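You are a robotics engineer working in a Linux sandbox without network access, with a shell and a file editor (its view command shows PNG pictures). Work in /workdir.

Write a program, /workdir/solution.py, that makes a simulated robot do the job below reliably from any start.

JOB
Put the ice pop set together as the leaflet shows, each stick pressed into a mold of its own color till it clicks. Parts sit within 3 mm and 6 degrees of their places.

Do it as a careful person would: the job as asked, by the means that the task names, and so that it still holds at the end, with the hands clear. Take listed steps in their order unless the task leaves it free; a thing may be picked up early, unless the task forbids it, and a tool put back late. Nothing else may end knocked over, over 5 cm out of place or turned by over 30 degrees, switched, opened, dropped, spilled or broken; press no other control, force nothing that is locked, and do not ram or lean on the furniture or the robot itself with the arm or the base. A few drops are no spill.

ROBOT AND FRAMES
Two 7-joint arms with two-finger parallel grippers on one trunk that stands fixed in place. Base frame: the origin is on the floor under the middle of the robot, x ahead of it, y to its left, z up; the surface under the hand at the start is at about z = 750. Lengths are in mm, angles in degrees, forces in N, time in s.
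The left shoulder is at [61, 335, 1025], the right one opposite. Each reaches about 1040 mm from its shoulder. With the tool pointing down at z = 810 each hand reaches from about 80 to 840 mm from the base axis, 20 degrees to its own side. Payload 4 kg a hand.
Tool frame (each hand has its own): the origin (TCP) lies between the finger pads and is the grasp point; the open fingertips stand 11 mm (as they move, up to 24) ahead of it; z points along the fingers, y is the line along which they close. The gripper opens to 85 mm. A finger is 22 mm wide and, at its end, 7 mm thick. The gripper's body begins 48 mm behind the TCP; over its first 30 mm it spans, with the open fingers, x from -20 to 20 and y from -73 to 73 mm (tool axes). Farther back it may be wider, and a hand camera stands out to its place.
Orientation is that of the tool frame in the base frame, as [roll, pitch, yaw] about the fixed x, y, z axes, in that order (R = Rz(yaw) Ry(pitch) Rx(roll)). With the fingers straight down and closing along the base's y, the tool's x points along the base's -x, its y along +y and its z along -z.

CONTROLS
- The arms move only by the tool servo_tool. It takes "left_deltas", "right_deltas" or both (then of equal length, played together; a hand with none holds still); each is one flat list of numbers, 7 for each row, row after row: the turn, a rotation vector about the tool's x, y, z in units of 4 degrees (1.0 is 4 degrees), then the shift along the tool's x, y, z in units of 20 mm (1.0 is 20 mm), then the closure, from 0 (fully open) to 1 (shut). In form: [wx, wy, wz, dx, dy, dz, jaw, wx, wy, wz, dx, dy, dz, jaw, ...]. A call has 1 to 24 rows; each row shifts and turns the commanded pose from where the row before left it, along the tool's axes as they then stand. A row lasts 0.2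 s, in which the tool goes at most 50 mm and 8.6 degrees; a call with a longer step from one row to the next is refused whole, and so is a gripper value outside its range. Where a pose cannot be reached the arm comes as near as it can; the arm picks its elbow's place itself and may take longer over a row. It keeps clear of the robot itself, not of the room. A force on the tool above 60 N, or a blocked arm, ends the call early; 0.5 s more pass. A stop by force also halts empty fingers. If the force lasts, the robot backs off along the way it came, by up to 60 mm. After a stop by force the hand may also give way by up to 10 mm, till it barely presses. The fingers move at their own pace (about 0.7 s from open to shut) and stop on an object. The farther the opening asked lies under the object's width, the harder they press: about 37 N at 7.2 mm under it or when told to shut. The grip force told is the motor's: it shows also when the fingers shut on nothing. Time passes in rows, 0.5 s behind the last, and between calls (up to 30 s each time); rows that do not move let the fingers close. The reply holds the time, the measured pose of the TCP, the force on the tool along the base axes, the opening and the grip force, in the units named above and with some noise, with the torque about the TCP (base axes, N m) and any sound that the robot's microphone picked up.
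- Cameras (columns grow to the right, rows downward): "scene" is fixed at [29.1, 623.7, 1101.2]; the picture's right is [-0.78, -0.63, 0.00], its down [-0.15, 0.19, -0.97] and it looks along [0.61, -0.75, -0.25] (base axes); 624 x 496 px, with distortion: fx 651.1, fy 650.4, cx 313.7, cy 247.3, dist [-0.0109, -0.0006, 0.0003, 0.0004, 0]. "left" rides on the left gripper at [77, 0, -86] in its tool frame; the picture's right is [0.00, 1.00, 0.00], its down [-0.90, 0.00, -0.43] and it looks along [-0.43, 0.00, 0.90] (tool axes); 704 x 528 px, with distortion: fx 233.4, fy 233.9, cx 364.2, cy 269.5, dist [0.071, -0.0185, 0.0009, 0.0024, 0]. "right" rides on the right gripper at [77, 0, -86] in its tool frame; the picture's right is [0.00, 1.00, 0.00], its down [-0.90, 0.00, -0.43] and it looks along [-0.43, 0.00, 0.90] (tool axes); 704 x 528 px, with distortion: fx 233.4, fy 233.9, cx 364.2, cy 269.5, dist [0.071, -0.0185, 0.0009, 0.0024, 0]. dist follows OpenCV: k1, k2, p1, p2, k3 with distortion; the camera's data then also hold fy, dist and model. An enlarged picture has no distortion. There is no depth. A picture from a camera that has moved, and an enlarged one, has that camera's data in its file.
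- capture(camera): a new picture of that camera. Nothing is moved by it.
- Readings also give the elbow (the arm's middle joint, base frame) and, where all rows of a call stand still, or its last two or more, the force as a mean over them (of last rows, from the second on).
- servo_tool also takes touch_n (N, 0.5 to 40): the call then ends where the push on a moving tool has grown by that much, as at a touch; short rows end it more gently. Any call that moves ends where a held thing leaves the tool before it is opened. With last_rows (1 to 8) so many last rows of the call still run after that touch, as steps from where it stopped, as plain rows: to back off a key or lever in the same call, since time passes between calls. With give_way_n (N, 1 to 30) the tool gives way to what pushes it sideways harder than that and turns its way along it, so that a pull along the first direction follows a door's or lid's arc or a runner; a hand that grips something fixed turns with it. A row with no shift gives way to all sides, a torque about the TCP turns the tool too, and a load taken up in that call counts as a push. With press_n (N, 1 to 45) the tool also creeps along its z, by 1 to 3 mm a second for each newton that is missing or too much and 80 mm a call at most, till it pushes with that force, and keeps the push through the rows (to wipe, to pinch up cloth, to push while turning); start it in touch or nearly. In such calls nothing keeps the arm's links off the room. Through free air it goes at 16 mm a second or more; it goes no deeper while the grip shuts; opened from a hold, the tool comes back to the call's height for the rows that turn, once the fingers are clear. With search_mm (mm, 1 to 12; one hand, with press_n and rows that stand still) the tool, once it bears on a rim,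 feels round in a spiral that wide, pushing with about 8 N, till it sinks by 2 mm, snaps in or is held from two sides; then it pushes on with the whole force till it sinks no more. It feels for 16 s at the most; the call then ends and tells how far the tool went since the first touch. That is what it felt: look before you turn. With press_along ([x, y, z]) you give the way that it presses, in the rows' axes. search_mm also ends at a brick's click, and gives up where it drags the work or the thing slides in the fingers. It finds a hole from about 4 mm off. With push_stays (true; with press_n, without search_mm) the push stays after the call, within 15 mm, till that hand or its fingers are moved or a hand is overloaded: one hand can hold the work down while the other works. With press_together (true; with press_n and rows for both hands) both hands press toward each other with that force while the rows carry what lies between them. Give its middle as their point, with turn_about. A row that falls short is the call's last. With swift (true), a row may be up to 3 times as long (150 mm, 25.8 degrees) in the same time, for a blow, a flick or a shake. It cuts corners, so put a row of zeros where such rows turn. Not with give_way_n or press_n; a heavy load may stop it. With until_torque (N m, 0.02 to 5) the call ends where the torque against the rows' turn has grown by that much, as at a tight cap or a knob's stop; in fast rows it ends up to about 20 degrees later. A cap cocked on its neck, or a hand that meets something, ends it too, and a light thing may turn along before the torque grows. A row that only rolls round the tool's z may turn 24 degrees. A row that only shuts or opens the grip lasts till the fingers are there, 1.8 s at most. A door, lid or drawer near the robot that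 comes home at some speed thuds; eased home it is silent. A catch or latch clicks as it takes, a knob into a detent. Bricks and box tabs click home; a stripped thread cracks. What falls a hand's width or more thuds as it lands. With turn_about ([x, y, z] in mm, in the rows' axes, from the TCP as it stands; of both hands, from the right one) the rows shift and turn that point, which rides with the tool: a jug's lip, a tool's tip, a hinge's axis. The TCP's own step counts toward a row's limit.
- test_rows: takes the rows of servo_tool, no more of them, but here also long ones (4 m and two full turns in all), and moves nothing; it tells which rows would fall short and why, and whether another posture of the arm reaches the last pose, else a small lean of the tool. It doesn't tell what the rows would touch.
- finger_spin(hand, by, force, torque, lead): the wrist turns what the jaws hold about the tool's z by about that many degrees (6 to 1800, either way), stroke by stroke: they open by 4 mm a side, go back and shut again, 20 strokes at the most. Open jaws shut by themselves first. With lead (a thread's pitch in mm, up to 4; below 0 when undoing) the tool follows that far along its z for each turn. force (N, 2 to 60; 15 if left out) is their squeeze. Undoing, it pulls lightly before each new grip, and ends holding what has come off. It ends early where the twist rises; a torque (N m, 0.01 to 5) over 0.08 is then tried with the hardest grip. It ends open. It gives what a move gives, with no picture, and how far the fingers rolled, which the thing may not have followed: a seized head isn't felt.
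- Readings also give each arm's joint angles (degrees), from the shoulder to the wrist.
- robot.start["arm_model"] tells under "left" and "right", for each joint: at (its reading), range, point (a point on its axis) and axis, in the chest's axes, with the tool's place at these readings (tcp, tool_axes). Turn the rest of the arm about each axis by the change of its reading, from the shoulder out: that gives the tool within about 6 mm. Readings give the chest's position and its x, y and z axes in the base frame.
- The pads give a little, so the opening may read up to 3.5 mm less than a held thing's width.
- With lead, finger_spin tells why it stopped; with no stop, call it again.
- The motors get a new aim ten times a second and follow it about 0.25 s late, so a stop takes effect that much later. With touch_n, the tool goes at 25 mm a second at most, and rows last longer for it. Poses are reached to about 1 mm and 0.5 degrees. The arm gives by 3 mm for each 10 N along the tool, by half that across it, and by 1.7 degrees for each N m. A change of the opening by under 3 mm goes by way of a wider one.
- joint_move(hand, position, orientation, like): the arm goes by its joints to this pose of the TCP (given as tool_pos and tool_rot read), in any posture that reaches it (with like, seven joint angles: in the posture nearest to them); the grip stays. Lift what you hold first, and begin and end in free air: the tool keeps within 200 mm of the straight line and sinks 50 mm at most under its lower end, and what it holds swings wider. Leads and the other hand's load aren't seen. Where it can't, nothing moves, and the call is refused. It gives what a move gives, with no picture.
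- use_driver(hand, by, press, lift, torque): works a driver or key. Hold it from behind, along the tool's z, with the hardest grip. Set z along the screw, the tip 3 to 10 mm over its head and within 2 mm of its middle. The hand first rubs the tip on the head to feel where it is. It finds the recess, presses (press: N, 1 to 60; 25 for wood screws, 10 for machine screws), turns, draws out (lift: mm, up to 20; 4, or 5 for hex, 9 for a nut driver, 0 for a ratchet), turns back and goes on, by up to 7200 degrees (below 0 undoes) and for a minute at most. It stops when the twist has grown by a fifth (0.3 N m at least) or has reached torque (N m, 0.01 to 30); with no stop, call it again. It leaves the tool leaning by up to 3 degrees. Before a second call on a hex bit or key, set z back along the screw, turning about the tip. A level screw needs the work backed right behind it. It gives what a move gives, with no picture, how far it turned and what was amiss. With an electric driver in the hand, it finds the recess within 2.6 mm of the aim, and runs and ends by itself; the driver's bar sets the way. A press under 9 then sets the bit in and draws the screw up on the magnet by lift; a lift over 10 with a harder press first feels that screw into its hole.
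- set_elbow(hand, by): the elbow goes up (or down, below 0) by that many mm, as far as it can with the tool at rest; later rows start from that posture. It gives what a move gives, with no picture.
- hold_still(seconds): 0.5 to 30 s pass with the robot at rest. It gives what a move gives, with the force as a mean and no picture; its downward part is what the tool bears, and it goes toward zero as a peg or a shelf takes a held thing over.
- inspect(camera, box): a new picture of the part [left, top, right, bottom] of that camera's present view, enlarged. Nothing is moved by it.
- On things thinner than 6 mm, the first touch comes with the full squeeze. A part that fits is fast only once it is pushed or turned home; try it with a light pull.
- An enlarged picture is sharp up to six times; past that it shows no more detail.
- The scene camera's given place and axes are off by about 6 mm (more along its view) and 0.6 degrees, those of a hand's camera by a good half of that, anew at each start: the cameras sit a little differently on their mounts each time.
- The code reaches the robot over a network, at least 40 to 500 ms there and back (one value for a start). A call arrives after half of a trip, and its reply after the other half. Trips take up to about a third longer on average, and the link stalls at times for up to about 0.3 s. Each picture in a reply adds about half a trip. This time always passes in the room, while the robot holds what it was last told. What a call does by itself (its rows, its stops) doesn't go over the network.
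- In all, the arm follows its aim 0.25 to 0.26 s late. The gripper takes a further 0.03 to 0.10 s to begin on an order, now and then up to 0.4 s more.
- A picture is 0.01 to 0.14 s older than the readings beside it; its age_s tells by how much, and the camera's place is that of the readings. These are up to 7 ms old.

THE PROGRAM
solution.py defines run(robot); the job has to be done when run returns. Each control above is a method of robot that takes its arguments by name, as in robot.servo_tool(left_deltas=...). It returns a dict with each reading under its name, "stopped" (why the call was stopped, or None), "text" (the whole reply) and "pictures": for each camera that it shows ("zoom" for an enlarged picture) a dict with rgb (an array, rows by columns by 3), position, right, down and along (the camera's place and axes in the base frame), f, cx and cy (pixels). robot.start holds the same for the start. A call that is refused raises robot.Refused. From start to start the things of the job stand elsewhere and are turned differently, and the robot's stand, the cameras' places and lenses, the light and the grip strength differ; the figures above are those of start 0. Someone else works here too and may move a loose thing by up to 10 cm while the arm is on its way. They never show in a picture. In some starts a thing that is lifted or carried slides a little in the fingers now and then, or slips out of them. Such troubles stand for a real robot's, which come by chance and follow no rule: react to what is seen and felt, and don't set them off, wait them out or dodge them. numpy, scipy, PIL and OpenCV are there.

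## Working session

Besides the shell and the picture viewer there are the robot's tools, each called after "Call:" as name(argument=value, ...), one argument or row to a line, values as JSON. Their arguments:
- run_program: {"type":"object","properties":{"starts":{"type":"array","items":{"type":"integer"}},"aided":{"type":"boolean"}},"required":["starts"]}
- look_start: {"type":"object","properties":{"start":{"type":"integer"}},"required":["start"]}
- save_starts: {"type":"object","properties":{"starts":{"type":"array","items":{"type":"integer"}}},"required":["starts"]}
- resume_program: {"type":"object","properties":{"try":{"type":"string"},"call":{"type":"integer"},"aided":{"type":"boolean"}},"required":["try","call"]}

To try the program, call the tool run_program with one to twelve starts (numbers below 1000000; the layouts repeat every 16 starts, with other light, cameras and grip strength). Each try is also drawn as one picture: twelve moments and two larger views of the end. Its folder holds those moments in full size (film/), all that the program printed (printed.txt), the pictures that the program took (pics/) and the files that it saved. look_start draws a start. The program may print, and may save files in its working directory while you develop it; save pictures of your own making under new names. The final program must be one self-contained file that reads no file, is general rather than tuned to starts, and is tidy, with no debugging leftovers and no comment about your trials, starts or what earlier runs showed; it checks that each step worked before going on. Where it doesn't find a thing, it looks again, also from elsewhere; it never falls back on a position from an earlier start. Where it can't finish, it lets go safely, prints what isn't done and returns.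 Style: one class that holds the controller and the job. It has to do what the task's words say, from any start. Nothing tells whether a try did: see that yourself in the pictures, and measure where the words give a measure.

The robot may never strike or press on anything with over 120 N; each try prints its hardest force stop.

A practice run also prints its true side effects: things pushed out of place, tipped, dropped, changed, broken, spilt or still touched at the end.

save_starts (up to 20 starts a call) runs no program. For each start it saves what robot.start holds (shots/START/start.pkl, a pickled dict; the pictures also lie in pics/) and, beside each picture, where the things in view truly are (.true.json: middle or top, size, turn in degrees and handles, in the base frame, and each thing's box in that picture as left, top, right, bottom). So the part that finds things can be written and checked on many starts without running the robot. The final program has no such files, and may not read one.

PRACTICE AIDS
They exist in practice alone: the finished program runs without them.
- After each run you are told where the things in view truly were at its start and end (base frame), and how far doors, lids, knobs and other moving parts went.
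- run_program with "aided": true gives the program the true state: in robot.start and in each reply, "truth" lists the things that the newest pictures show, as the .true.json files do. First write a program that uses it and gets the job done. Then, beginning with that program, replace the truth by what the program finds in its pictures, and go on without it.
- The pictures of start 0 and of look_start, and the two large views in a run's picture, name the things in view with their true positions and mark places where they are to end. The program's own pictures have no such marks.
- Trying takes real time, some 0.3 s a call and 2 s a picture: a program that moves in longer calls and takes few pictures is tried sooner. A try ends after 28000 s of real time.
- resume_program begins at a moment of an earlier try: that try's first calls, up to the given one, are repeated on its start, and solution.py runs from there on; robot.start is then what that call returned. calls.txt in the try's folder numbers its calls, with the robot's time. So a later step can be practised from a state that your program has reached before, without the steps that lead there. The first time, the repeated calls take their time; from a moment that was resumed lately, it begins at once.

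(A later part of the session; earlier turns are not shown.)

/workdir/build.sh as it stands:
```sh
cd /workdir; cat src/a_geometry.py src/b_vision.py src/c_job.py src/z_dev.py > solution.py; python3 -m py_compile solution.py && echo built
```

```bash
cd /workdir && sed -n 288,660p src/c_job.py
```

```text
    def sights(self, thing, views):
        """Some views, each with the cover of all that may hide a part there."""
        return [(view, cover(view, self.fixtures + bodies(self.others(thing)))) for view in views]

    def find_board(self):
        """Finds the foot and the plate, and on them measures how the cameras sit on the hands."""
        views = [self.look_from(hand, (x, 130 * side, 1150), (560 + x / 8, 50 * side, 770), 330)
                 for hand, side in SIDES.items() for x in (580, 380)[::side]]
        plate = find_white('plate', views, [776])
        foot = find_white('foot', views, [775], plate)
        mounts = dict(self.mounts)
        if calibrate(views, [foot, plate], mounts) < .6:
            raise Trouble('the foot and the plate are not to be seen')
        self.mounts, self.parts = mounts, [foot, plate]
        self.lay_out(foot)
        middle = apply(foot.pose, np.array([(0, 70, 0)]))[0]
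        for hand, side in list(SIDES.items())[::-1]:
            for x, y, z, heading in ((-110, 0, 250, 210), (-30, -40, 250, 290), (-10, 30, 230, 370)):
                views.append(self.look_from(hand, middle + (x, y * side, z), middle, 150,
                                            [(heading + by) * side for by in (-20, 0, 20)]))
            views.append(self.look(OTHER[hand], middle, 170))
        agreement = calibrate(views, [foot, plate], self.mounts)
        LOG('calibrated', agreement, foot.pose[:3, 3], plate.pose[:3, 3], [m[:3, 3] for m in self.mounts.values()])
        if agreement < .5:
            raise Trouble('the cameras could not be measured')
        self.lay_out(foot)

    def lay_out(self, foot):
        """Sets the board, its fixtures and the leaflet round the foot."""
        foot.seated = True
        self.board, self.table = foot.pose, foot.pose[2, 3] - 25
        self.fixtures = [apply(self.board, body) for body in FIXTURES]
        self.ground = apply(self.board, np.vstack([skin([BOARD[1:], PAGE], 2), skin([CLUTTER], 6),
                                                   skin(FIXTURES, 1.6)]))

    def read_leaflet(self):
        """Lists the places to be filled, with the colours that the leaflet gives them."""
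        page = self.board @ LEAFLET
        panel = apply(page, np.array([(124, 72, 0)]))[0]
        for hand, offset in (('left', (-300, 120, 230)), ('right', (-280, 0, 220)),
                             ('right', (-200, -80, 280))):
            layout = read_panel(self.look_from(hand, panel + offset, panel, 110), page)
            if layout:
                break
        else:
            raise Trouble('the leaflet could not be read')

        def place(kind, colour, base, position, yaw=0, rank=0):
            self.places.append(Record(kind=kind, colour=colour, base=base, thing=None, rank=rank,
                                      load=None, offset=pose(position, turn('z', yaw))))
            return self.places[-1]

        foot = Record(thing=self.parts[0])
        plate = place('plate', 'white', foot, (0, 0, 77))
        for at in SOCKETS:
            place('leg', 'blue', foot, (*at, 35), 90).load = plate
        for at, colour in zip(HOLES, layout):
            mold = place('mold', colour, plate, (*at, -35), rank=at[0] != 0)
            mold.load = place('stick', colour, mold, (0, 0, 41), rank=at[1] < 0)
        self.places.sort(key=lambda place: (STEPS.index(place.kind), place.rank))

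    def seat(self, place):
        """The pose that a part is to have in a place."""
        base = place.base
        return (base.thing.pose if base.thing else self.seat(base)) @ place.offset

    def nearest_seat(self, thing, place):
        """Of the two ways round in which a part can sit in a place, the one nearer to its pose."""
        return max(self.seat(place) @ HALF_TURNS, key=lambda frame: frame[:3, 0] @ thing.pose[:3, 0])

    def within(self, thing, place, height=3.5, angle=6):
        """Whether a part stands true in a place of its own, at most so high above the seat."""
        error = difference(self.nearest_seat(thing, place), thing.pose)
        return ((thing.kind, thing.colour) == (place.kind, place.colour)
                and norm(error[:3]) < angle and norm(error[3:5]) < 3.5 and -3.5 < error[5] < height)

    def entered(self, thing, place):
        """Whether a part has gone some way into a place of its own."""
        height = BINDING if thing.kind == 'stick' else ENTRY[thing.kind] / 2
        return self.within(thing, place, height, 15)

    def settle(self, thing, place):
        """Counts a part as fitted, and from now on as turned the way that its place is."""
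        if thing.kind == 'plate':
            thing.pose = thing.pose @ inv(self.nearest_seat(thing, place)) @ self.seat(place)
        else:
            thing.pose = self.seat(place)
        thing.seated, place.thing = True, thing

    def missing(self):
        wanted = [(place.kind, place.colour) for place in self.places]
        for thing in self.parts[1:]:
            wanted.remove((thing.kind, thing.colour))
        return wanted

    def survey(self):
        """Looks over the whole table: checks the known parts and seeks the others."""
        middle = self.board[:3, 3]
        for attempt in range(3):
            views = []
            for hand in sorted(SIDES, key=self.parked.__contains__):
                for x, y in ((350, 80), (620, 70), (610, 270), (340, 270), (340, 450), (580, 460)):
                    eye = np.array((x, y * SIDES[hand] + middle[1] / 3, self.table + 335))
                    ahead = x - 50 if attempt == 1 else middle[0] + (x - 480) * .45
                    target = (ahead, eye[1] * (1.05 if attempt else .9), self.table + 20)
                    eye += ((0, 0, 0), (25, 30, 0), (-25, -30, 10))[attempt]
                    views.append(self.look_from(hand, eye, target, 330 if attempt else 270))
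            self.update(views)
            if not self.missing():
                break
        LOG('survey', self.missing())

    def refit(self, thing, views, spread):
        sights = showing(self.sights(thing, views), thing.pose[:3, 3])
        if not sights:
            return 0
        fit = refine(thing, sights, spread)
        lay_flat(thing, sights, fit)
        LOG('check', thing.colour, thing.kind, thing.seated, round(fit, 2), ERR(thing))
        return fit

    def fit_rack(self, frame, views):
        """Sets the foot at a pose with all that is fitted on it, and tells how well it fits there."""
        foot = self.parts[0]
        foot.pose = frame
        for place in self.places:
            if place.thing:
                place.thing.pose = self.seat(place)
        return self.refit(foot, views, SEATED)

    def check_rack(self, views):
        """Checks the fitted parts; one that is hard to see is vouched for by what it bears."""
        if self.fit_rack(self.parts[0].pose, views) < .55:
            frames = [self.parts[0].pose, find_white('foot', views, [self.table + 25]).pose,
                      raised(find_white('plate', views, [self.table + 102]).pose, -77)]
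            fits = [self.fit_rack(frame, views) for frame in frames]
            best = np.argmax([max(fits[0] + .1, .5), *fits[1:]])
            self.fit_rack(frames[best], views)
        filled = [(place, place.thing) for place in self.places if place.thing]
        for place, thing in filled:
            thing.pose = self.seat(place)
            thing.seated = self.refit(thing, views, SEATED) > .35 and self.within(thing, place)
            if thing.kind != 'plate':
                thing.pose = self.seat(place)
        for place, thing in filled:
            thing.seated |= bool(place.load and place.load.thing and place.load.thing.seated)
            place.thing = thing if thing.seated else None

    def update(self, views):
        """Brings the list of parts into agreement with some views."""
        self.check_rack(views)
        self.parts = [thing for thing in self.parts
                      if thing.seated or self.refit(thing, views, FREE) > .7]
        if ('plate', 'white') in self.missing():
            plate = find_white('plate', views, self.table + np.array((14, 26, 45, 102)), self.parts[0])
            if self.refit(plate, views, FREE) > .6:
                self.parts.append(plate)
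        # Of a mold that has dropped into a hole, little more than the rim shows.
        for place, colour in product(self.places, HUES):
            if place.kind == 'mold' and place.base.thing and ('mold', colour) in self.missing():
                thing = part('mold', colour, self.seat(place))
                if is_new(thing, self.parts) and self.refit(thing, views, PLACED) > .7:
                    self.parts.append(thing)
        for least_fit in (.8, .7, .6):
            if self.missing():
                self.parts += find_coloured(views, self.fixtures, self.parts, self.missing(),
                                            self.board, least_fit)
                LOG('loose', [(name(thing), ERR(thing)) for thing in self.loose()])
        for place, thing in product(self.places, self.parts):
            # Only its click vouches for a stick.
            if (not place.thing and place.base.thing and place.kind != 'stick'
                    and self.within(thing, place)):
                self.settle(thing, place)

    # ---- planning

    def strain(self, hand, tools, kind, frame):
        """The least strain with which an arm reaches each pose and lifts a part clear from there.

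        It counts against a pose if the wrist comes over to where the other hand waits.
        """
        lift = max(self.ceiling() - apply(frame, surface(kind, 8))[:, 2].min(), 0)
        low, high = (postures(self.arms[hand], raised(tools, height))[1] for height in (0, lift))
        across = -SIDES[hand] * (tools[:, 1, 3] - 250 * tools[:, 1, 2])
        return np.maximum(low, high).min(1) + np.maximum(across - 230, 0) / 25

    def picks(self, thing, others):
        """The ways to take a part from among other things, cheapest first."""
        middle = thing.pose[:3, 3]
        grasp, width, cost, fitting = grasps(thing.kind)
        tools = thing.pose @ grasp
        keep = np.flatnonzero(tools[:, 2, 2] < -.45)
        keep = keep[self.hand_room(tools[keep], others + [thing]) > 3]
        near = self.room(others, middle)
        keep = keep[np.isfinite(crowding(near, tools[keep], width[keep]))]
        points = apply(thing.pose, surface(thing.kind, 1.6))
        own = terrain(points, middle, 130, 1, [1], 0)
        footprint = cv2.erode(own.maps[1], np.ones((5, 5))) > 0
        buried = (footprint & (near.maps[1] > own.maps[1] + 4)).sum()
        openings = width[keep] + np.array([[14], [7]])
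        tight = np.array([price + sum(crowding(land, tools[keep], opening) for land in (near, own))
                          for opening, price in zip(openings, (0, .6))])
        costs = cost[keep] + tight.min(0) + 2 * (1 + tools[keep, 2, 2]) + 20 * (buried > 25)
        costs += self.random.random(len(keep)) * min(self.setbacks, 4)
        openings = np.choose(tight.argmin(0), openings)[np.isfinite(costs)]
        keep, costs = keep[np.isfinite(costs)], costs[np.isfinite(costs)]
        # The rounded sides of its handle would not set a stick straight that lies rolled over.
        if thing.kind == 'stick' and (abs(lie(thing)) > (10, 30)).all():
            fitting = fitting & (width < 15)
        plans = []
        for hand in SIDES:
            totals = costs + self.strain(hand, tools[keep], thing.kind, thing.pose)
            plans += [Record(thing=thing, hand=hand, grasp=grasp[index], width=width[index],
                             opening=opening, fitting=fitting[index], shift=None,
                             cost=total + .4 * (hand in self.parked))
                      for index, opening, total in zip(keep, openings, totals) if np.isfinite(total)]
        return sorted(plans, key=lambda plan: plan.cost)

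    def placing(self, picks, targets, place=None, extra=0):
        """The cheapest of some picks that can also set the part at one of some poses, or None."""
        if not picks:
            return None
        others = self.others(picks[0].thing)
        land, near = self.room(others), self.room(others, targets[0, :3, 3])
        hands, openings, costs = map(np.array, zip(*(
            (pick.hand, pick.width + 8, pick.cost) for pick in picks)))
        tools = targets[:, None] @ np.array([pick.grasp for pick in picks])
        costs = costs + np.reshape(extra, (-1, 1)) + np.where(tools[..., 2, 2] < .05, 0, np.inf)
        for target, row, total in zip(targets, tools, costs):
            for hand in SIDES:
                mine = np.flatnonzero((hands == hand) & np.isfinite(total))
                total[mine] += np.where(headroom(land, apply(row[mine], HAND_POINTS))[8] > 5, 0, np.inf)
                mine = mine[np.isfinite(total[mine])]
                total[mine] += crowding(near, row[mine], openings[mine]) / 2
                mine = mine[np.isfinite(total[mine])]
                total[mine] += self.strain(hand, row[mine], picks[0].thing.kind, target)
        target, pick = np.unravel_index(costs.argmin(), costs.shape)
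        if np.isinf(costs[target, pick]):
            return None
        return Record(**{**vars(picks[pick]), 'cost': costs[target, pick],
                         'target': targets[target], 'place': place})

    def plan_fitting(self, picks, place):
        """A plan to put a part straight into its place; a mold may be let go a little above it."""
        picks, plans = [pick for pick in picks if pick.fitting][:150], []
        if picks and self.entered(picks[0].thing, place):
            thing, seat = picks[0].thing, self.nearest_seat(picks[0].thing, place)
            # A stick that has clicked turns its mold along, so the two are to share the twist.
            if place.kind == 'stick' and self.within(thing, place, angle=15):
                seat = seat @ pose(rotation=turn('z', difference(seat, thing.pose)[2] / 2))
            return self.placing(picks, seat[None], place, -20)
        for drop in (0, 12, 23) if picks and place.kind == 'mold' else (0,):
            targets = raised(self.seat(place), drop) @ HALF_TURNS
            plans.append(self.placing(picks, targets, place, drop / 10))
            if plans[-1] and plans[-1].cost < picks[0].cost + 3:
                break
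        return cheapest(plans)

    def free_spots(self, radius, things):
        """Points on the table and the board, away from the rack, with level room round them."""
        spots = apply(self.board, np.array([(x, y, 0) for x, y in product(
            range(-450, 451, 30), range(-250, 181, 30)) if abs(x) > 240 or abs(y) > 140]))
        discs = spots[:, None] + skin([solid((0, radius, radius))], 8)
        depths = headroom(self.room(things), discs[:, :, None])[8]
        spots[:, 2] -= depths[:, 0]
        return spots[(np.ptp(depths, axis=1) < 1) & (depths[:, 0] > 10)]

    def plan_staging(self, picks, place=None):
        """A plan to lay a part on a free spot, handy for its place if one is given."""
        if not picks:
            return None
        thing, plans = picks[0].thing, []
        others, points = self.others(thing), surface(thing.kind, 3)
        spots = np.tile(self.free_spots(norm(points, axis=1).max() + 15, others), (8, 1))
        order = norm(spots - thing.pose[:3, 3], axis=1) + 3 * norm(self.inward(spots), axis=1)
        order *= self.random.uniform(.1, 1, len(spots)) ** .5
        ranks = (len(spots) * np.r_[np.geomspace(.002, .5, 24), np.geomspace(.002, .5, 6)]).astype(int)
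        for attempt, spot in enumerate(spots[np.argsort(order)[ranks[ranks < len(spots)]]]):
            tilts = RESTS[thing.kind][attempt % len(RESTS[thing.kind])]
            rests = turn('x', tilts) if attempt < 24 else thing.pose[None, :3, :3]
            yaws = turn('z', self.random.uniform(0, 90) + np.arange(0, 360, 90))
            rests = (yaws[:, None] @ rests).reshape(-1, 3, 3)
            lowest = (points @ rests.swapaxes(1, 2))[..., 2].min(1)
            targets = pose(spot - np.outer(lowest, (0, 0, 1)), rests)
            turning = np.array([norm(difference(thing.pose, target)[:3]) for target in targets])
            price = norm(self.inward(spot)) / 40 + 5 * (attempt >= 24)
            plan = self.placing(picks[:60], targets, extra=turning / 150 + price)
            if plan and place:
                laid = part(thing.kind, thing.colour, plan.target)
                sequel = self.plan_fitting(self.picks(laid, others), place)
                plan.cost += sequel.cost if sequel else 30
            plans += [plan] if plan else []
            if len(plans) > 3 and cheapest(plans).cost < picks[0].cost + 10:
                break
        return cheapest(plans)

    def plan_return(self, plan):
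        """A plan to get rid of the held part: onto the free table, or else where it came from."""
        plan = self.plan_staging([plan]) or self.placing([plan], plan.origin[None])
        if not plan:
            raise Trouble('there is no room to lay the part down')
        return plan

    def touches(self, thing, way, count):
        """Random poses and openings in which the fingers can nip a part, or push it when shut."""
        points = surface(thing.kind, 3)
        core = apply(thing.pose, self.random.choice(points, count) * (.3, .3, .85))
        run_up, height, *angles = self.random.uniform((15, 5, 0, 140, 0), (40, 11, 360, 180, 360),
                                                      (count, 5)).T
        openings = self.random.choice((0., 25., 40., 70.), count)
        rotations = turn('zyz', np.transpose(angles))
        uneven = openings * abs(rotations[:, 2, 1])
        spots = core - np.outer(run_up * (openings == 0), way)
        spots[:, 2] = apply(thing.pose, points)[:, 2].min() + height + uneven / 2
        tools = pose(spots, rotations) @ pose((0, 0, -fingertip(0)))
        costs = np.where(openings, uneven / 10, 1 + run_up / 20)
        deep = spots[:, 2] + uneven / 2 < core[:, 2]
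        return tools[deep], openings[deep], costs[deep]

    def drag_by(self, thing, shift):
        """The best way to move a part along the table by a shift, or None."""
        others, middle = self.others(thing), thing.pose[:3, 3] + shift / 2
        points = apply(thing.pose, surface(thing.kind, 1.6))
        path = pose(np.linspace(0 * shift, shift, 8))
        land, near = self.room(others), self.room(others, middle)
        caught = (headroom(near, apply(path, points)[:, :, None])[1] < -4).sum(1)
        if caught.max() > caught[0] + 20 or caught[-1] > caught[0] / 2:
            return None
        tools, openings, costs = self.touches(thing, unit(shift), 2500)
        costs += crowding(terrain(points, middle, 130, 1, [1, 2], 0), tools, openings)
        keep = np.flatnonzero(np.isfinite(costs))
        for moved in path[:, None] @ tools:
            keep = keep[headroom(land, apply(moved[keep], HAND_POINTS))[8] > 3]
            for share in (0, 1):
                costs[keep] += crowding(near, moved[keep], share * openings[keep]) / 8
            keep = keep[np.isfinite(costs[keep])]
        keep, plans = keep[:200], []
        for hand in SIDES:
            totals = costs[keep] + np.maximum(*(
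                self.strain(hand, end @ tools[keep], thing.kind, thing.pose) for end in path[[0, -1]]))
            plans += [Record(thing=thing, hand=hand, grasp=inv(thing.pose) @ tools[index],
                             opening=openings[index], shift=shift, cost=total)
                      for index, total in zip(keep, totals) if np.isfinite(total)]
        return cheapest(plans)

    def plan_drag(self, thing):
        """A plan to move a part that cannot be taken along the table, if possible to where it can."""
        plans = []
        for heading, length in self.random.uniform((0, 35), (360, 80), (60, 2)):
            plan = self.drag_by(thing, length * turn('z', heading)[:, 0])
            if plan:
                shifted = part(thing.kind, thing.colour, pose(plan.shift) @ thing.pose)
                costs = [pick.cost for pick in self.picks(shifted, self.others(thing))]
                plan.cost += min(costs + [15]) - length / 15
                plans.append(plan)
            if len(plans) > 7:
                break
        return cheapest(plans)

    def blocks(self, thing, place):
        """Whether a part lies in a place or above it."""
        local = apply(inv(self.seat(place)) @ thing.pose, surface(thing.kind, 3))
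        size = surface(place.kind, 8).max(0) + 3
        return ((abs(local[:, :2]) < size[:2]).all(1) & (local[:, 2] > -size[2])).any()

    def suits(self, thing, place):
        """Whether a part belongs in a place and no other part is in its way there."""
        return (thing.kind, thing.colour) == (place.kind, place.colour) and not any(
            self.blocks(other, place) for other in self.loose() if other is not thing)

    def hinders(self, thing):
        """Whether a loose part lies where another is to go, or where the rack would shut it in."""
        free = [place for place in self.places if not place.thing]
```

```bash
cd /workdir && ls runs/019_start44/pics | grep png | sed -n 50,100p | tr '\n' ' '; ls runs/019_start44/film; cat mont.py; cat src/z_dev.py; cat dev2.py
```

```text
181_zoom.png 182_zoom.png 189_zoom.png 190_zoom.png 194_zoom.png 203_zoom.png 204_zoom.png 211_zoom.png 212_zoom.png 216_zoom.png 225_zoom.png 226_zoom.png 231_zoom.png 240_zoom.png 241_zoom.png 249_zoom.png 250_zoom.png 257_zoom.png 258_zoom.png 266_zoom.png 267_zoom.png 281_zoom.png 282_zoom.png 287_zoom.png 288_zoom.png 294_zoom.png 295_zoom.png 305_zoom.png 307_zoom.png 309_zoom.png 311_zoom.png 313_zoom.png 315_zoom.png 320_zoom.png 322_zoom.png 324_zoom.png 326_zoom.png 328_zoom.png 330_zoom.png 334_zoom.png 344_zoom.png 345_zoom.png 353_zoom.png 354_zoom.png 357_zoom.png 371_zoom.png 372_zoom.png 379_zoom.png 380_zoom.png 385_zoom.png 393_zoom.png 00_0s.png
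01_52s.png
02_86s.png
03_154s.png
04_221s.png
05_344s.png
06_475s.png
07_693s.png
08_812s.png
09_1012s.png
10_1188s.png
11_1441s.png
import sys
from PIL import Image
out=sys.argv[1]; cols=int(sys.argv[2]); sc=float(sys.argv[3]); fs=sys.argv[4:]
ims=[Image.open(f).convert('RGB') for f in fs]
ims=[i.resize((int(i.width*sc),int(i.height*sc)),Image.LANCZOS) if sc!=1 else i for i in ims]
w=max(i.width for i in ims);h=max(i.height for i in ims)
M=Image.new('RGB',(w*cols,h*((len(ims)+cols-1)//cols)))
for k,i in enumerate(ims): M.paste(i,((k%cols)*w,(k//cols)*h))
M.save(out)


# ---- development hooks
import pickle as _pickle, time as _time
np.set_printoptions(suppress=True, linewidth=200, precision=1)
_S = Record(shots=[], truth=[], log=None, me=None, t0=_time.time())
def LOG(*a):
    if _S.log is None: _S.log = open('log.txt', 'w')
    t = _S.me.reading['time'] if _S.me else 0
    print(f'{t:.0f} #{len(_S.shots)}', *[round(float(x), 2) if isinstance(x, (float, np.floating)) else x for x in a], file=_S.log, flush=True)
def KEEP(self, view, picture, reply):
    _S.me = self
    new = reply.get('truth') or []
    _S.truth = new + (_S.truth if len(_S.truth) < 200 else _S.truth[:200])
    with open('shots.bin', 'ab') as f:
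        _pickle.dump(dict(png=cv2.imencode('.png', picture['rgb'])[1], f=view.f, cx=view.centre[0], cy=view.centre[1], hand=view.hand, tool=view.tool, opening=self.opening(view.hand), hands=[b.astype('f4') for b in view.hands], truth=new,
            mount=self.mounts[view.hand], time=self.reading['time'], board=self.board, parts=[(t.kind, t.colour, t.pose.copy(), t.seated) for t in self.parts],
            joints={h: self.joints(h) for h in SIDES}), f)
    _S.shots.append(0)
def ERR(thing):
    for t in _S.truth:
        if thing.kind in t['name'] and (thing.colour in t['name'] or thing.kind == 'foot') and norm(thing.pose[:3, 3] - t['centre']) < 15:
            return f"err {thing.pose[:3, 3] - t['centre']} tilt {np.degrees(np.arccos(np.clip(thing.pose[2, 2], -1, 1))):.0f}/{t['tilt']}"
    return f'at {thing.pose[:3, 3]}'
_print = print
def print(*a, **k):
    if 'file' not in k: LOG('PRINT', *a)
    _print(*a, **k)
class _Proxy:
    def __init__(s, r): s._r = r; s.start = r.start; s.Refused = r.Refused
    def __getattr__(s, n):
        f = getattr(s._r, n)
        def g(**k):
            try: r = f(**k)
            except s.Refused as e: LOG('REFUSED', n, e); raise
            extra = [l[:230] for l in r['text'].split('\n') if l and not l.startswith(('time', 'left_', 'right_', 'chest', 'right joints', 'left joints')) and 'changed by as much as was asked' not in l]
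            if extra and n != 'inspect': LOG('  >', n, extra)
            return r
        return g
STRESS, SKEW = 0, 0
_press = Assembler.press_home
def _skewed(self, plan):
    if SKEW and plan.thing.kind == 'stick' and not plan.thing.turned and _S.rng.random() < .6:
        by = _S.rng.choice([-9, -6, 6, 9]); LOG('FORCED SKEW', name(plan.thing), by)
        plan.target = plan.target @ pose(rotation=turn('z', by))
    return _press(self, plan)
Assembler.press_home = _skewed
_travel = Assembler.travel
def _dropping(self, hand, goals, then=None, prices=0):
    if STRESS and self.holds(hand) and _S.drops < 5 and _S.rng.random() < {'leg': .45, 'plate': .4}.get(self.held.thing.kind, .2):
        _S.drops += 1; f = _S.rng.choice([0, _S.rng.random(), _S.rng.random(), 1])
        LOG('FORCED DROP', name(self.held.thing), f)
        if f:
            T = self.tool(hand); mid = T @ motion(f * difference(T, goals))
            try: _travel(self, hand, self.aloft(hand, mid))
            except Trouble: pass
        self.reading = self.robot.servo_tool(**{f'{hand}_deltas': [0] * 6 + [float(max(0, 1 - (self.held.width + 14) / 85))]})
        self.reading = self.robot.servo_tool(**{f'{hand}_deltas': [0] * 6 + [1]})
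        self.check_hold(hand)
    return _travel(self, hand, goals, then, prices)
Assembler.travel = _dropping
def run(robot):
    _S.drops, _S.rng = 0, np.random.default_rng(int(abs(robot.start['pictures']['scene']['position']).sum() * 10))
    a = Assembler(_Proxy(robot)); _S.me = a
    a.run()
    import resource
    LOG('END wall', round(_time.time() - _S.t0), 'cpu', round(_time.process_time()), 'MB', resource.getrusage(resource.RUSAGE_SELF).ru_maxrss // 1024)
import pickle,sys,time,glob
exec(''.join(open(f'/workdir/src/{n}.py').read() for n in ('a_geometry','b_vision','c_job')))
np.set_printoptions(suppress=True,linewidth=200,precision=1)
ERR=lambda t:''
def shots(run,maps=False):
    out=[]
    with open(f'/workdir/runs/{run}/shots.bin','rb') as f:
        while True:
            try: out.append(pickle.load(f))
            except EOFError: return out
def rgb(p): return cv2.imdecode(p['png'],1)
def rehand(p):
    H=p['hands']
    if len(H[8])==3: return H
    A,B=PALM.reshape(-1,3),H[17].reshape(-1,3).astype(float);R=Rotation.align_vectors(B-B.mean(0),A-A.mean(0))[0].as_matrix();T=pose(B.mean(0)-R@A.mean(0),R)
    o=norm(H[9].mean((0,1))-H[10].mean((0,1)))-7
    return hand_solids(p['tool'],np.float64(p['opening']))[:-len(WRIST)]+hand_solids(T,np.float64(o))
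def view(p,mount=None):
    p['hands']=rehand(p)
    im=rgb(p);return Record(hand=p['hand'],tool=p['tool'],hands=p['hands'] if 'hands' in p else hand_solids(p['tool'],np.float64(p['opening']))[:-len(WRIST)],pose=p['tool']@(p['mount'] if mount is None else mount),f=p['f'],centre=np.array([p['cx'],p['cy']]),maps=colour_maps(im),rgb=im,truth=p['truth'])
def things(p):
    o=[]
    for k,c,T,s in p['parts']: o.append(part(k,c,T));o[-1].seated=s
    return o
def draw(v,things,cov=None):
    im=v.rgb.copy()
    for t in things:
        p,_=outline(v,t);u,_=project(v,p)
        for a in u:
            if abs(a).max()<3000: cv2.circle(im,tuple((a*16).astype(int)),14,(255,0,255),-1,cv2.LINE_AA,4)
    c=np.zeros((528,704,3),'u1');c[:min(528,im.shape[0]),:min(704,im.shape[1])]=im[:528,:704];return c
def show(ims,cols=3,sc=.7,name='v/m.png'):
    ims=list(ims);cols=min(cols,len(ims));ims+=[ims[0]*0]*(-len(ims)%cols)
    M=np.vstack([np.hstack(ims[i:i+cols]) for i in range(0,len(ims),cols)]);cv2.imwrite('/workdir/'+name,cv2.resize(M,None,fx=sc,fy=sc,interpolation=cv2.INTER_AREA)[...,::-1])
def pp(T): return str(T[:3,3].round(1))+str(Rotation.from_matrix(T[:3,:3]).as_euler('ZXZ' if abs(T[2,2])<.99 else 'ZXY',degrees=True).round(1))
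def agent(run,i):
    """an Assembler in the state of picture i of a run"""
    global read_panel
    p=shots(run)[i];start=int(run.split('start')[1].split('_')[0])
    r=pickle.load(open(f'/workdir/shots/{start if glob.glob(f"/workdir/shots/{start}") else start%16}/start.pkl','rb'))
    a=Assembler(Record(start=r,Refused=KeyError));a.reading=dict(r)
    for h in SIDES:
        a.reading[f'{h}_joint angles']=p['joints'][h];T=forward(a.arms[h],p['joints'][h][None])[0][0]
        a.reading[f'{h}_tool_pos']=T[:3,3];a.reading[f'{h}_tool_rot']=Rotation.from_matrix(T[:3,:3]).as_euler('xyz',degrees=True)
    a.parts=things(p)
    if a.parts:
        a.lay_out(part('foot','white',p['board']));keep=read_panel
        a.look_from=lambda *x:None;read_panel=lambda *x:['red','green','yellow','red','green','yellow'];a.read_leaflet();read_panel=keep;del a.look_from
        for pl in a.places:
            for t in a.parts[1:]:
                if t.seated and not pl.thing and pl.base.thing and t.kind==pl.kind and norm(a.seat(pl)[:3,3]-t.pose[:3,3])<8: pl.thing=t
    return a
def detail(v,cov,t,reach=1.5):
    """picture and colour map with the edge points: green fits, red does not"""
    p,_,o=edges(v,t,cov,reach);u,_=project(v,p);out=[]
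    for im in (v.rgb.copy(),np.dstack([v.maps[t.colour]]*3)):
        im=im.copy();im[...,2]=np.where(cov>=HAND,im[...,2]//2+100,im[...,2])
        for a,b in zip(u,o): cv2.circle(im,tuple((a*16).astype(int)),28,(0,255,0) if abs(b)<1.5 else (255,0,0),-1,cv2.LINE_AA,4)
        c=np.zeros((528,704,3),'u1');c[:min(528,im.shape[0]),:min(704,im.shape[1])]=im[:528,:704];out.append(c)
    return out
if __name__=='__main__':
    S=shots(sys.argv[1]);show([draw(view(S[int(i)]),things(S[int(i)])) for i in sys.argv[2:]])
def synth(x0=588,y0=-70,skip=0,start=36):
    """an Assembler with the set built, but for its last parts"""
    global read_panel
    r=pickle.load(open(f'/workdir/shots/{start}/start.pkl','rb'))
    a=Assembler(Record(start=r,Refused=KeyError));a.parts=[part('foot','white',pose((x0,y0,775),turn('z',-90)))]
    a.lay_out(a.parts[0]);keep=read_panel
    a.look_from=lambda *x:None;read_panel=lambda *x:['red','green','yellow','red','green','yellow'];a.read_leaflet();read_panel=keep;del a.look_from
    for pl in a.places[:len(a.places)-skip]:
        t=part(pl.kind,pl.colour,a.seat(pl));a.parts.append(t);a.settle(t,pl)
    return a
```

```bash
cd /workdir/runs/019_start44/pics && python3 /workdir/mont.py /workdir/v/m.png 4 0.55 231_zoom.png 240_zoom.png 241_zoom.png 249_zoom.png 250_zoom.png 257_zoom.png 258_zoom.png 266_zoom.png 267_zoom.png 281_zoom.png 282_zoom.png 287_zoom.png 288_zoom.png 294_zoom.png 295_zoom.png 344_zoom.png
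```

```text
(no output)
```

View /workdir/v/m.png

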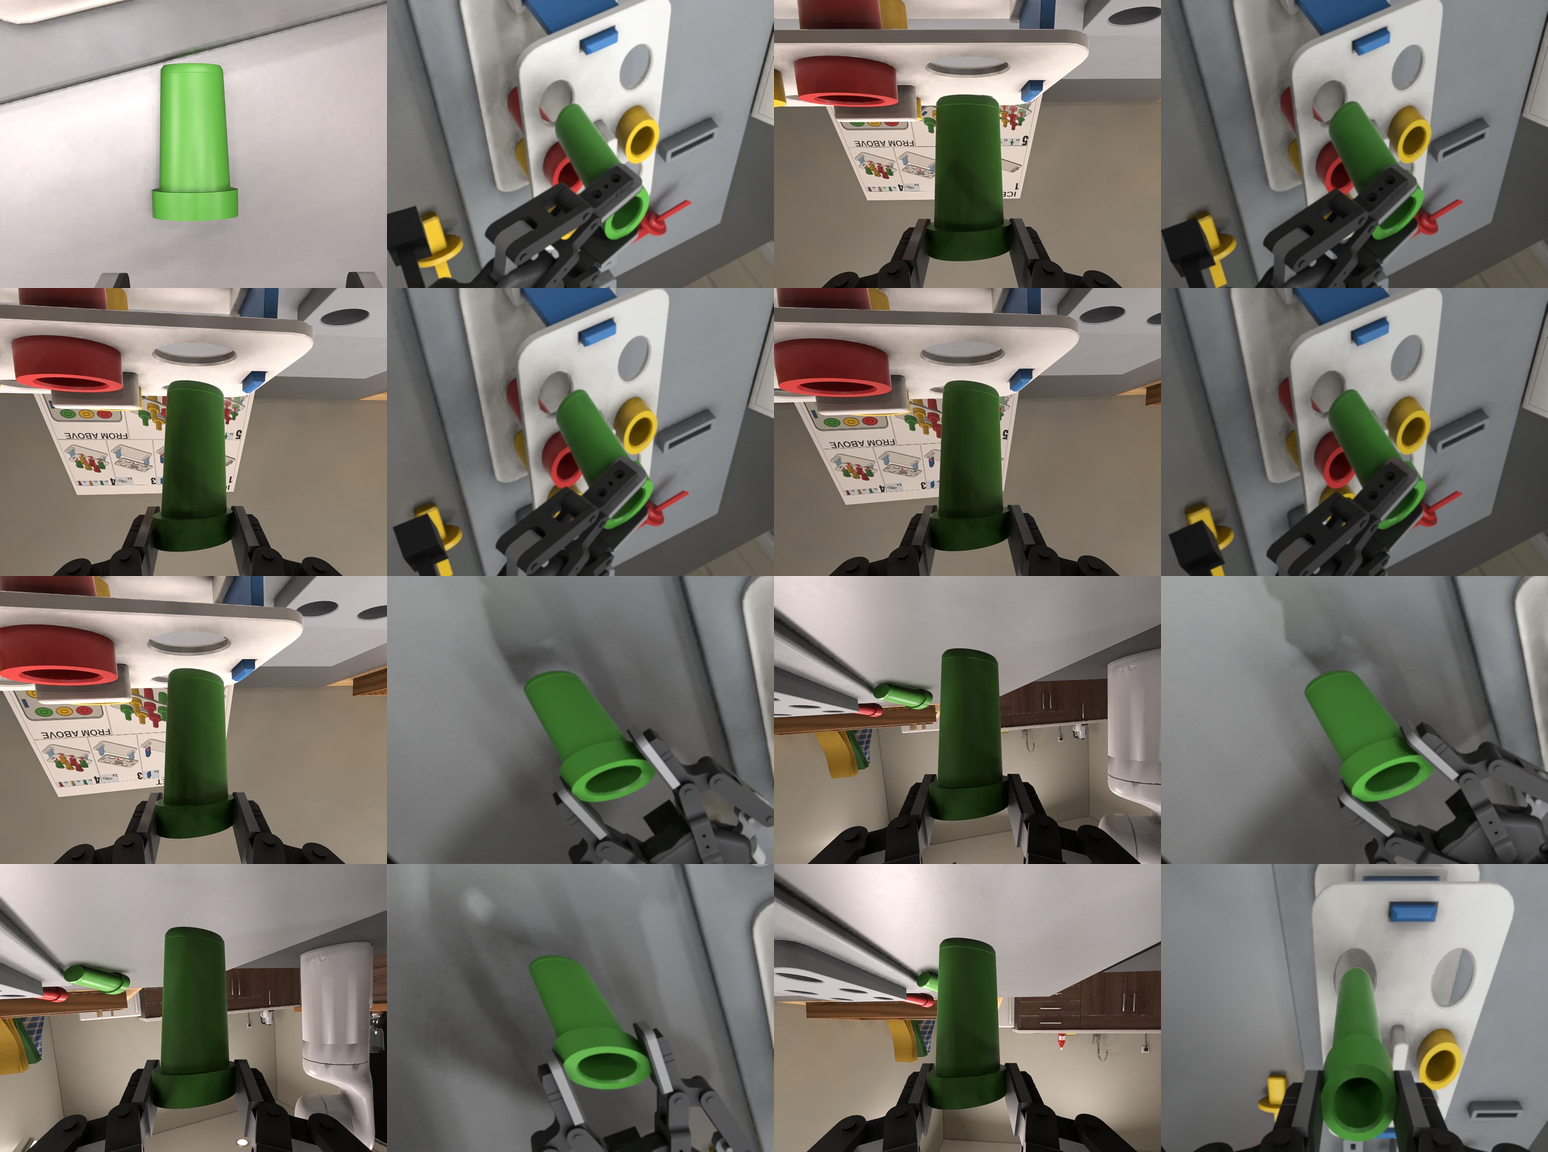

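```bash
cd /workdir && sh build.sh
```

```text
built
```

Call:
run_program(
  starts=[44],
  aided=true,
)

```text
start 44: the program ran to its end; ended at 1119 s after 557 calls; force stops 0; side effects: none; picture: runs/020_start44/film.png
truly, at the start (base frame, mm): blue stand leg middle [693.0, 255.0, 804.0], turned -90.0 degrees; blue stand leg middle [693.0, -95.0, 804.0], turned -90.0 degrees; white rack plate middle [698.0, 80.0, 776.0], turned -90.0 degrees; red ice pop mold middle [736.0, 330.0, 805.0], turned 77.0 degrees; yellow ice pop mold middle [414.0, 236.0, 793.0], turned 131.0 degrees; green ice pop mold middle [395.0, 123.0, 763.0], turned 75.0 degrees; green ice pop mold middle [404.0, 426.0, 763.0], turned -144.0 degrees; red ice pop mold middle [510.0, 547.0, 763.0], turned 34.0 degrees; yellow ice pop mold middle [633.0, 434.0, 805.0], turned 91.0 degrees; red ice pop stick middle [656.0, -211.0, 779.0], turned -49.0 degrees; yellow ice pop stick middle [404.0, -86.0, 767.0], turned -4.0 degrees; green ice pop stick middle [440.0, -388.0, 767.0], turned -58.0 degrees; green ice pop stick middle [451.0, -326.0, 779.0], turned -101.0 degrees; red ice pop stick middle [330.0, -259.0, 767.0], turned 95.0 degrees; yellow ice pop stick middle [511.0, -215.0, 811.0], turned 9.0 degrees; ice pop stand foot middle [538.0, 80.0, 775.0], turned -90.0 degrees
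truly, at the end (base frame, mm): blue stand leg middle [538.0, -28.0, 810.0], turned -90.0 degrees; blue stand leg middle [539.0, 188.0, 810.0], turned -90.0 degrees; white rack plate middle [539.0, 80.0, 852.0], turned -90.0 degrees; red ice pop mold middle [507.0, 79.0, 817.0], turned 92.0 degrees; yellow ice pop mold middle [507.0, 16.0, 817.0], turned -89.0 degrees; green ice pop mold middle [571.0, 16.0, 817.0], turned -93.0 degrees; green ice pop mold middle [508.0, 145.0, 817.0], turned 90.0 degrees; red ice pop mold middle [571.0, 143.0, 817.0], turned -90.0 degrees; yellow ice pop mold middle [571.0, 79.0, 817.0], turned 89.0 degrees; red ice pop stick middle [570.0, 144.0, 858.0], turned 90.0 degrees; yellow ice pop stick middle [507.0, 16.0, 858.0], turned -89.0 degrees; green ice pop stick middle [571.0, 16.0, 858.0], turned 89.0 degrees; green ice pop stick middle [508.0, 144.0, 858.0], turned 91.0 degrees; red ice pop stick middle [507.0, 79.0, 858.0], turned -92.0 degrees; yellow ice pop stick middle [571.0, 78.0, 858.0], turned 90.0 degrees
the green stick slipped out; looking again
The set is put together.
```

```bash
cd /workdir; grep -E 'PLAN|PRINT|early|in hand|press|search|base|stopped|touch' runs/020_start44/log.txt | cut -c1-210 | sed -n 1,70p
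```

```text
113 #25 PLAN blue leg [693.7 -95.5 802.6] right 8 22 0.4 [-0.3  0.  -1. ] [537.8 188.1 809.5] True 113.4
148 #28 in hand 0.92 [ 0.  -0.3  0.6 -0.2 -0.5 -2.5] err [ 0.2 -0.5  1.7] tilt 0/1
148 #28 base 0.92 [-0.   0.  -0.1  0.2 -0.3  0. ] err [-0.3 -0.1 -0.5] tilt 0/0
153 #28 press 2.3 [ 0.5 -0.1  2.3] [-0.6, -2.1, 8.3] False
157 #30 PLAN blue leg [693.5 254.6 803.2] left 8 22 0.5 [ 0.  0. -1.] [537.4 -28.1 809.5] True 157.3
197 #33 in hand 0.97 [ 0.2  0.6 -0.4 -1.8  0.  -1.7] err [ 0.1 -0.4  1.7] tilt 1/1
197 #33 base 0.93 [-0.   0.   0.2  0.5  0.2  0. ] err [-0.1 -0.6 -0.4] tilt 0/0
201 #33 press 19.5 [ 0.7  0.1 19.5] [-0.4, 0.8, 0.6] False
201 #33   > servo_tool ['the left tool went since the first touch: [0.0, -0.1, -17.1]', 'stopped in row 3 (left hand): it sank and bears again, or is held from two sides; the commanded pose is now the measured 
204 #33 search 2.1 [0.5 0.  2.1] [0.1, -0.5, 0.6] False
208 #35 PLAN white plate [698.1  79.7 775.3] left 10 24 0.4 [ 0.3  0.  -1. ] [537.5  79.4 851.6] True 208.4
229 #38 in hand 0.91 [ 0.5  0.3 -0.1 -0.   0.1 -0.7] err [-0.1  0.4 -0.2] tilt 1/0
229 #38 base 0.96 [-0.   0.  -0.1 -0.1 -0.2  0. ] err [-0.3 -0.5 -0.4] tilt 0/0
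233 #38 press 0.6 [ 0.4 -0.3  0.6] [-1.3, 0.9, 4.3] False
238 #40 PLAN yellow mold [633.3 434.1 805.3] left 50.8 64.8 1.6 [ 0.  0. -1.] [569.4  79.7 817.2] True 237.8
261 #43 in hand 0.96 [-0.6 -1.1  1.3  1.3 -0.6 -0.2] err [0.1 0.2 0.2] tilt 1/1
261 #43 base 0.97 [-0.  -0.  -0.2  0.3  0.8 -0.1] err [0.1 0.3 0.1] tilt 0/0
269 #43 press 0.4 [ 2.4 -0.4  0.4] [0.0, 0.4, 4.8] False
273 #45 PLAN red mold [736.4 330.1 804.7] left 50.8 64.8 2.3 [ 0.   0.3 -1. ] [506.1  79.6 817.1] True 272.9
293 #48 in hand 0.9 [-1.6 -0.4  1.6  1.2 -1.2 -0.3] err [ 0.4  1.  -0.2] tilt 1/0
293 #48 base 0.94 [-0.  -0.   0.1  0.1 -0.4 -0.1] err [-0.3  0.2  0. ] tilt 0/0
301 #48 press 1.2 [ 0.4 -0.7  1.2] [-0.1, 0.6, 0.2] False
305 #50 PLAN yellow mold [414.2 236.4 794. ] left 30.6 44.6 1.2 [ 0.  0. -1.] [505.5  15.4 816.8] True 305.1
332 #53 in hand 0.92 [-0.   0.3  0.4 -0.2 -0.1  1.3] err [ 0.   0.1 -0.2] tilt 1/0
332 #53 base 0.95 [ 0.  -0.   0.2  0.3 -0.1  0. ] err [-0.3 -0.1  0. ] tilt 0/0
340 #53 press 0.8 [ 0.4 -0.4  0.8] [-0.2, -0.5, 1.8] False
344 #55 PLAN green mold [395.6 123.3 763.1] right 50.8 64.8 5.5 [-0.  -0.9 -0.5] [569.6  15.  839.9] True 343.9
385 #58 in hand 0.97 [-2.2  1.2 -0.2 -1.  -1.2  2. ] err [ 1.6 -0.6 -0.5] tilt 2/1
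385 #58 base 0.91 [-0.  -0.  -0.1 -0.1  0.3 -0. ] err [-0.  0.  0.] tilt 0/0
391 #58 press 0.5 [ 0.9 -0.   0.5] [0.0, -0.5, -0.8] False
395 #60 PLAN green mold [404.4 426.5 763. ] left 50.8 64.8 8.6 [-0.  -0.5 -0.9] [506.2 143.2 829.2] True 395.2
444 #63 in hand 0.95 [ 1.2 -1.1  1.3  0.6  0.9 -0.2] err [-0.4 -0.4  0.4] tilt 1/1
444 #63 base 0.98 [ 0.   0.   0.  -0.4 -0.9  0. ] err [-1.   0.4  0. ] tilt 0/0
451 #63 press -1.0 [-0.2 -0.8 -1. ] [1.0, 0.7, 0.0] False
468 #66 press 0.5 [-0.7  0.   0.5] [0.7, -0.2, 1.6] True
472 #68 PLAN red mold [509.4 547.2 763.3] left 50.8 64.8 8.4 [-0.  -0.9 -0.5] [569.2 143.4 829.3] True 471.7
502 #71 in hand 0.92 [ 4.9 -2.7  2.2  2.2  2.1 -1.6] err [-0.3 -0.1  0.2] tilt 3/3
502 #71 base 0.97 [0.  0.  0.  0.1 0.  0. ] err [-0.9  0.3  0.1] tilt 0/0
510 #71 press 0.6 [0.4 0.4 0.6] [0.5, -0.5, -0.9] False
530 #74 press -0.6 [ 0.3  0.5 -0.6] [-0.2, -0.1, 4.8] True
535 #76 PLAN yellow stick [ 511.8 -214.5  811.4] left 22.0 36.0 0.4 [ 0.   0.3 -1. ] [570.1  79.1 858.1] True 534.7
576 #79 in hand 0.81 [-0.   4.9  0.3  1.2  0.   0.3] err [-0.2  0.7  0.5] tilt 5/5
576 #79 base 0.95 [ 0.   0.   0.   0.7 -0.3 -0. ] err [-0.2  0.5  0.1] tilt 0/0
585 #79 press 0.5 [ 0.6 -1.4  0.5] [0.3, 0.6, 15.1] True
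589 #81 PLAN red stick [ 655.8 -210.9  779.1] right 22.0 36.0 3.9 [-0. -1. -0.] [569.2 143.2 858.4] True 589.4
628 #84 in hand 0.95 [-0.2  1.1 -0.  -0.5 -0.4  0.9] err [ 0.1 -0.3  0.5] tilt 1/1
628 #84 base 0.87 [-0.   0.   0.1  0.4 -0.5 -0. ] err [-0.3 -0.1  0.3] tilt 0/0
636 #84 press -0.4 [ 0.4  1.4 -0.4] [-1.1, -0.2, 12.0] True
642 #86 PLAN green stick [ 440.3 -388.2  766.9] right 22.0 36.0 5.0 [0. 1. 0.] [569.8  14.9 857.9] True 642.1
682 #89 in hand 0.95 [-0.2  0.2  0.1 -0.2 -0.4  0.7] err [ 0.6 -0.2  0.7] tilt 0/1
682 #89 base 0.95 [-0.  -0.  -0.  -0.3  0.3  0. ] err [ 0.2 -0.7 -0.1] tilt 0/0
690 #89 press 0.3 [0.2 0.4 0.3] [-0.1, 0.2, 2.7] True
695 #91 PLAN yellow stick [403.7 -86.1 767.5] right 22.0 36.0 3.8 [-0.  -1.   0.3] [347.8 -99.8 767.4] False 695.0
729 #94 in hand 0.94 [ 0.  -0.3 -0.2 -0.3 -0.3  0.4] err [ 0.8  0.2 -1.2] tilt 104/104
739 #94 PLAN yellow stick [347.8 -99.8 767.4] right 22.0 36.0 2.4 [-0.  -1.  -0.3] [505.6  14.9 857.8] True 738.6
768 #97 in hand 0.96 [-0.2  0.4  0.3 -0.6 -0.3  2. ] err [ 0.2 -0.2  0.4] tilt 1/1
768 #97 base 0.96 [-0.  -0.   0.1 -0.1  1.   0. ] err [ 0.7  0.1 -0.1] tilt 0/0
776 #97 press -0.7 [-0.3  0.7 -0.7] [-1.5, -0.2, 15.7] True
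781 #99 PLAN red stick [ 329.8 -258.4  767.1] right 22.0 36.0 8.2 [-0.  -0.9  0.5] [ 347.6 -219.8  767.4] False 781.3
816 #102 in hand 0.92 [ -0.1 -27.7   0.1  10.7  -0.3   5.4] err [-0.2  0.3  0.1] tilt 76/76
835 #104 in hand 0.97 [ 0.2 -1.5  0.   0.5 -0.   0.5] err [ 0.3  0.6 -0.3] tilt 103/104
844 #104 PLAN red stick [ 347.6 -219.8  767.4] right 22.0 36.0 2.0 [-0.  -1.  -0.3] [505.7  79.3 858. ] True 843.8
875 #107 in hand 0.95 [-0.2 -0.1  0.   0.3 -0.3  0.7] err [ 0.7 -0.7  0.5] tilt 0/0
875 #107 base 0.94 [-0.   0.  -0.   0.9  0.3  0. ] err [ 0.  -0.5  0. ] tilt 0/0
883 #107 press -0.3 [ 0.3  1.1 -0.3] [-3.0, -1.0, 14.2] True
889 #109 PLAN green stick [ 451.2 -326.2  778.7] right 22.0 36.0 4.8 [0.  0.9 0.5] [ 677.7 -190.1  779.4] False 888.8
925 #112 in hand 0.94 [ 0.2  0.2  0.2 -0.3 -0.2  0.3] err [ 0.3 -0.  -0.2] tilt 104/105
934 #112 PLAN green stick [ 677.7 -190.1  779.4] right 22.0 36.0 2.2 [0. 1. 0.] [505.2 143.4 858.2] True 934.0
945 #113   > servo_tool ['stopped in row 7 (right hand): the held thing left the tool; the commanded pose is now the measured one']
947 #113 PRINT the green stick slipped out; looking again
```

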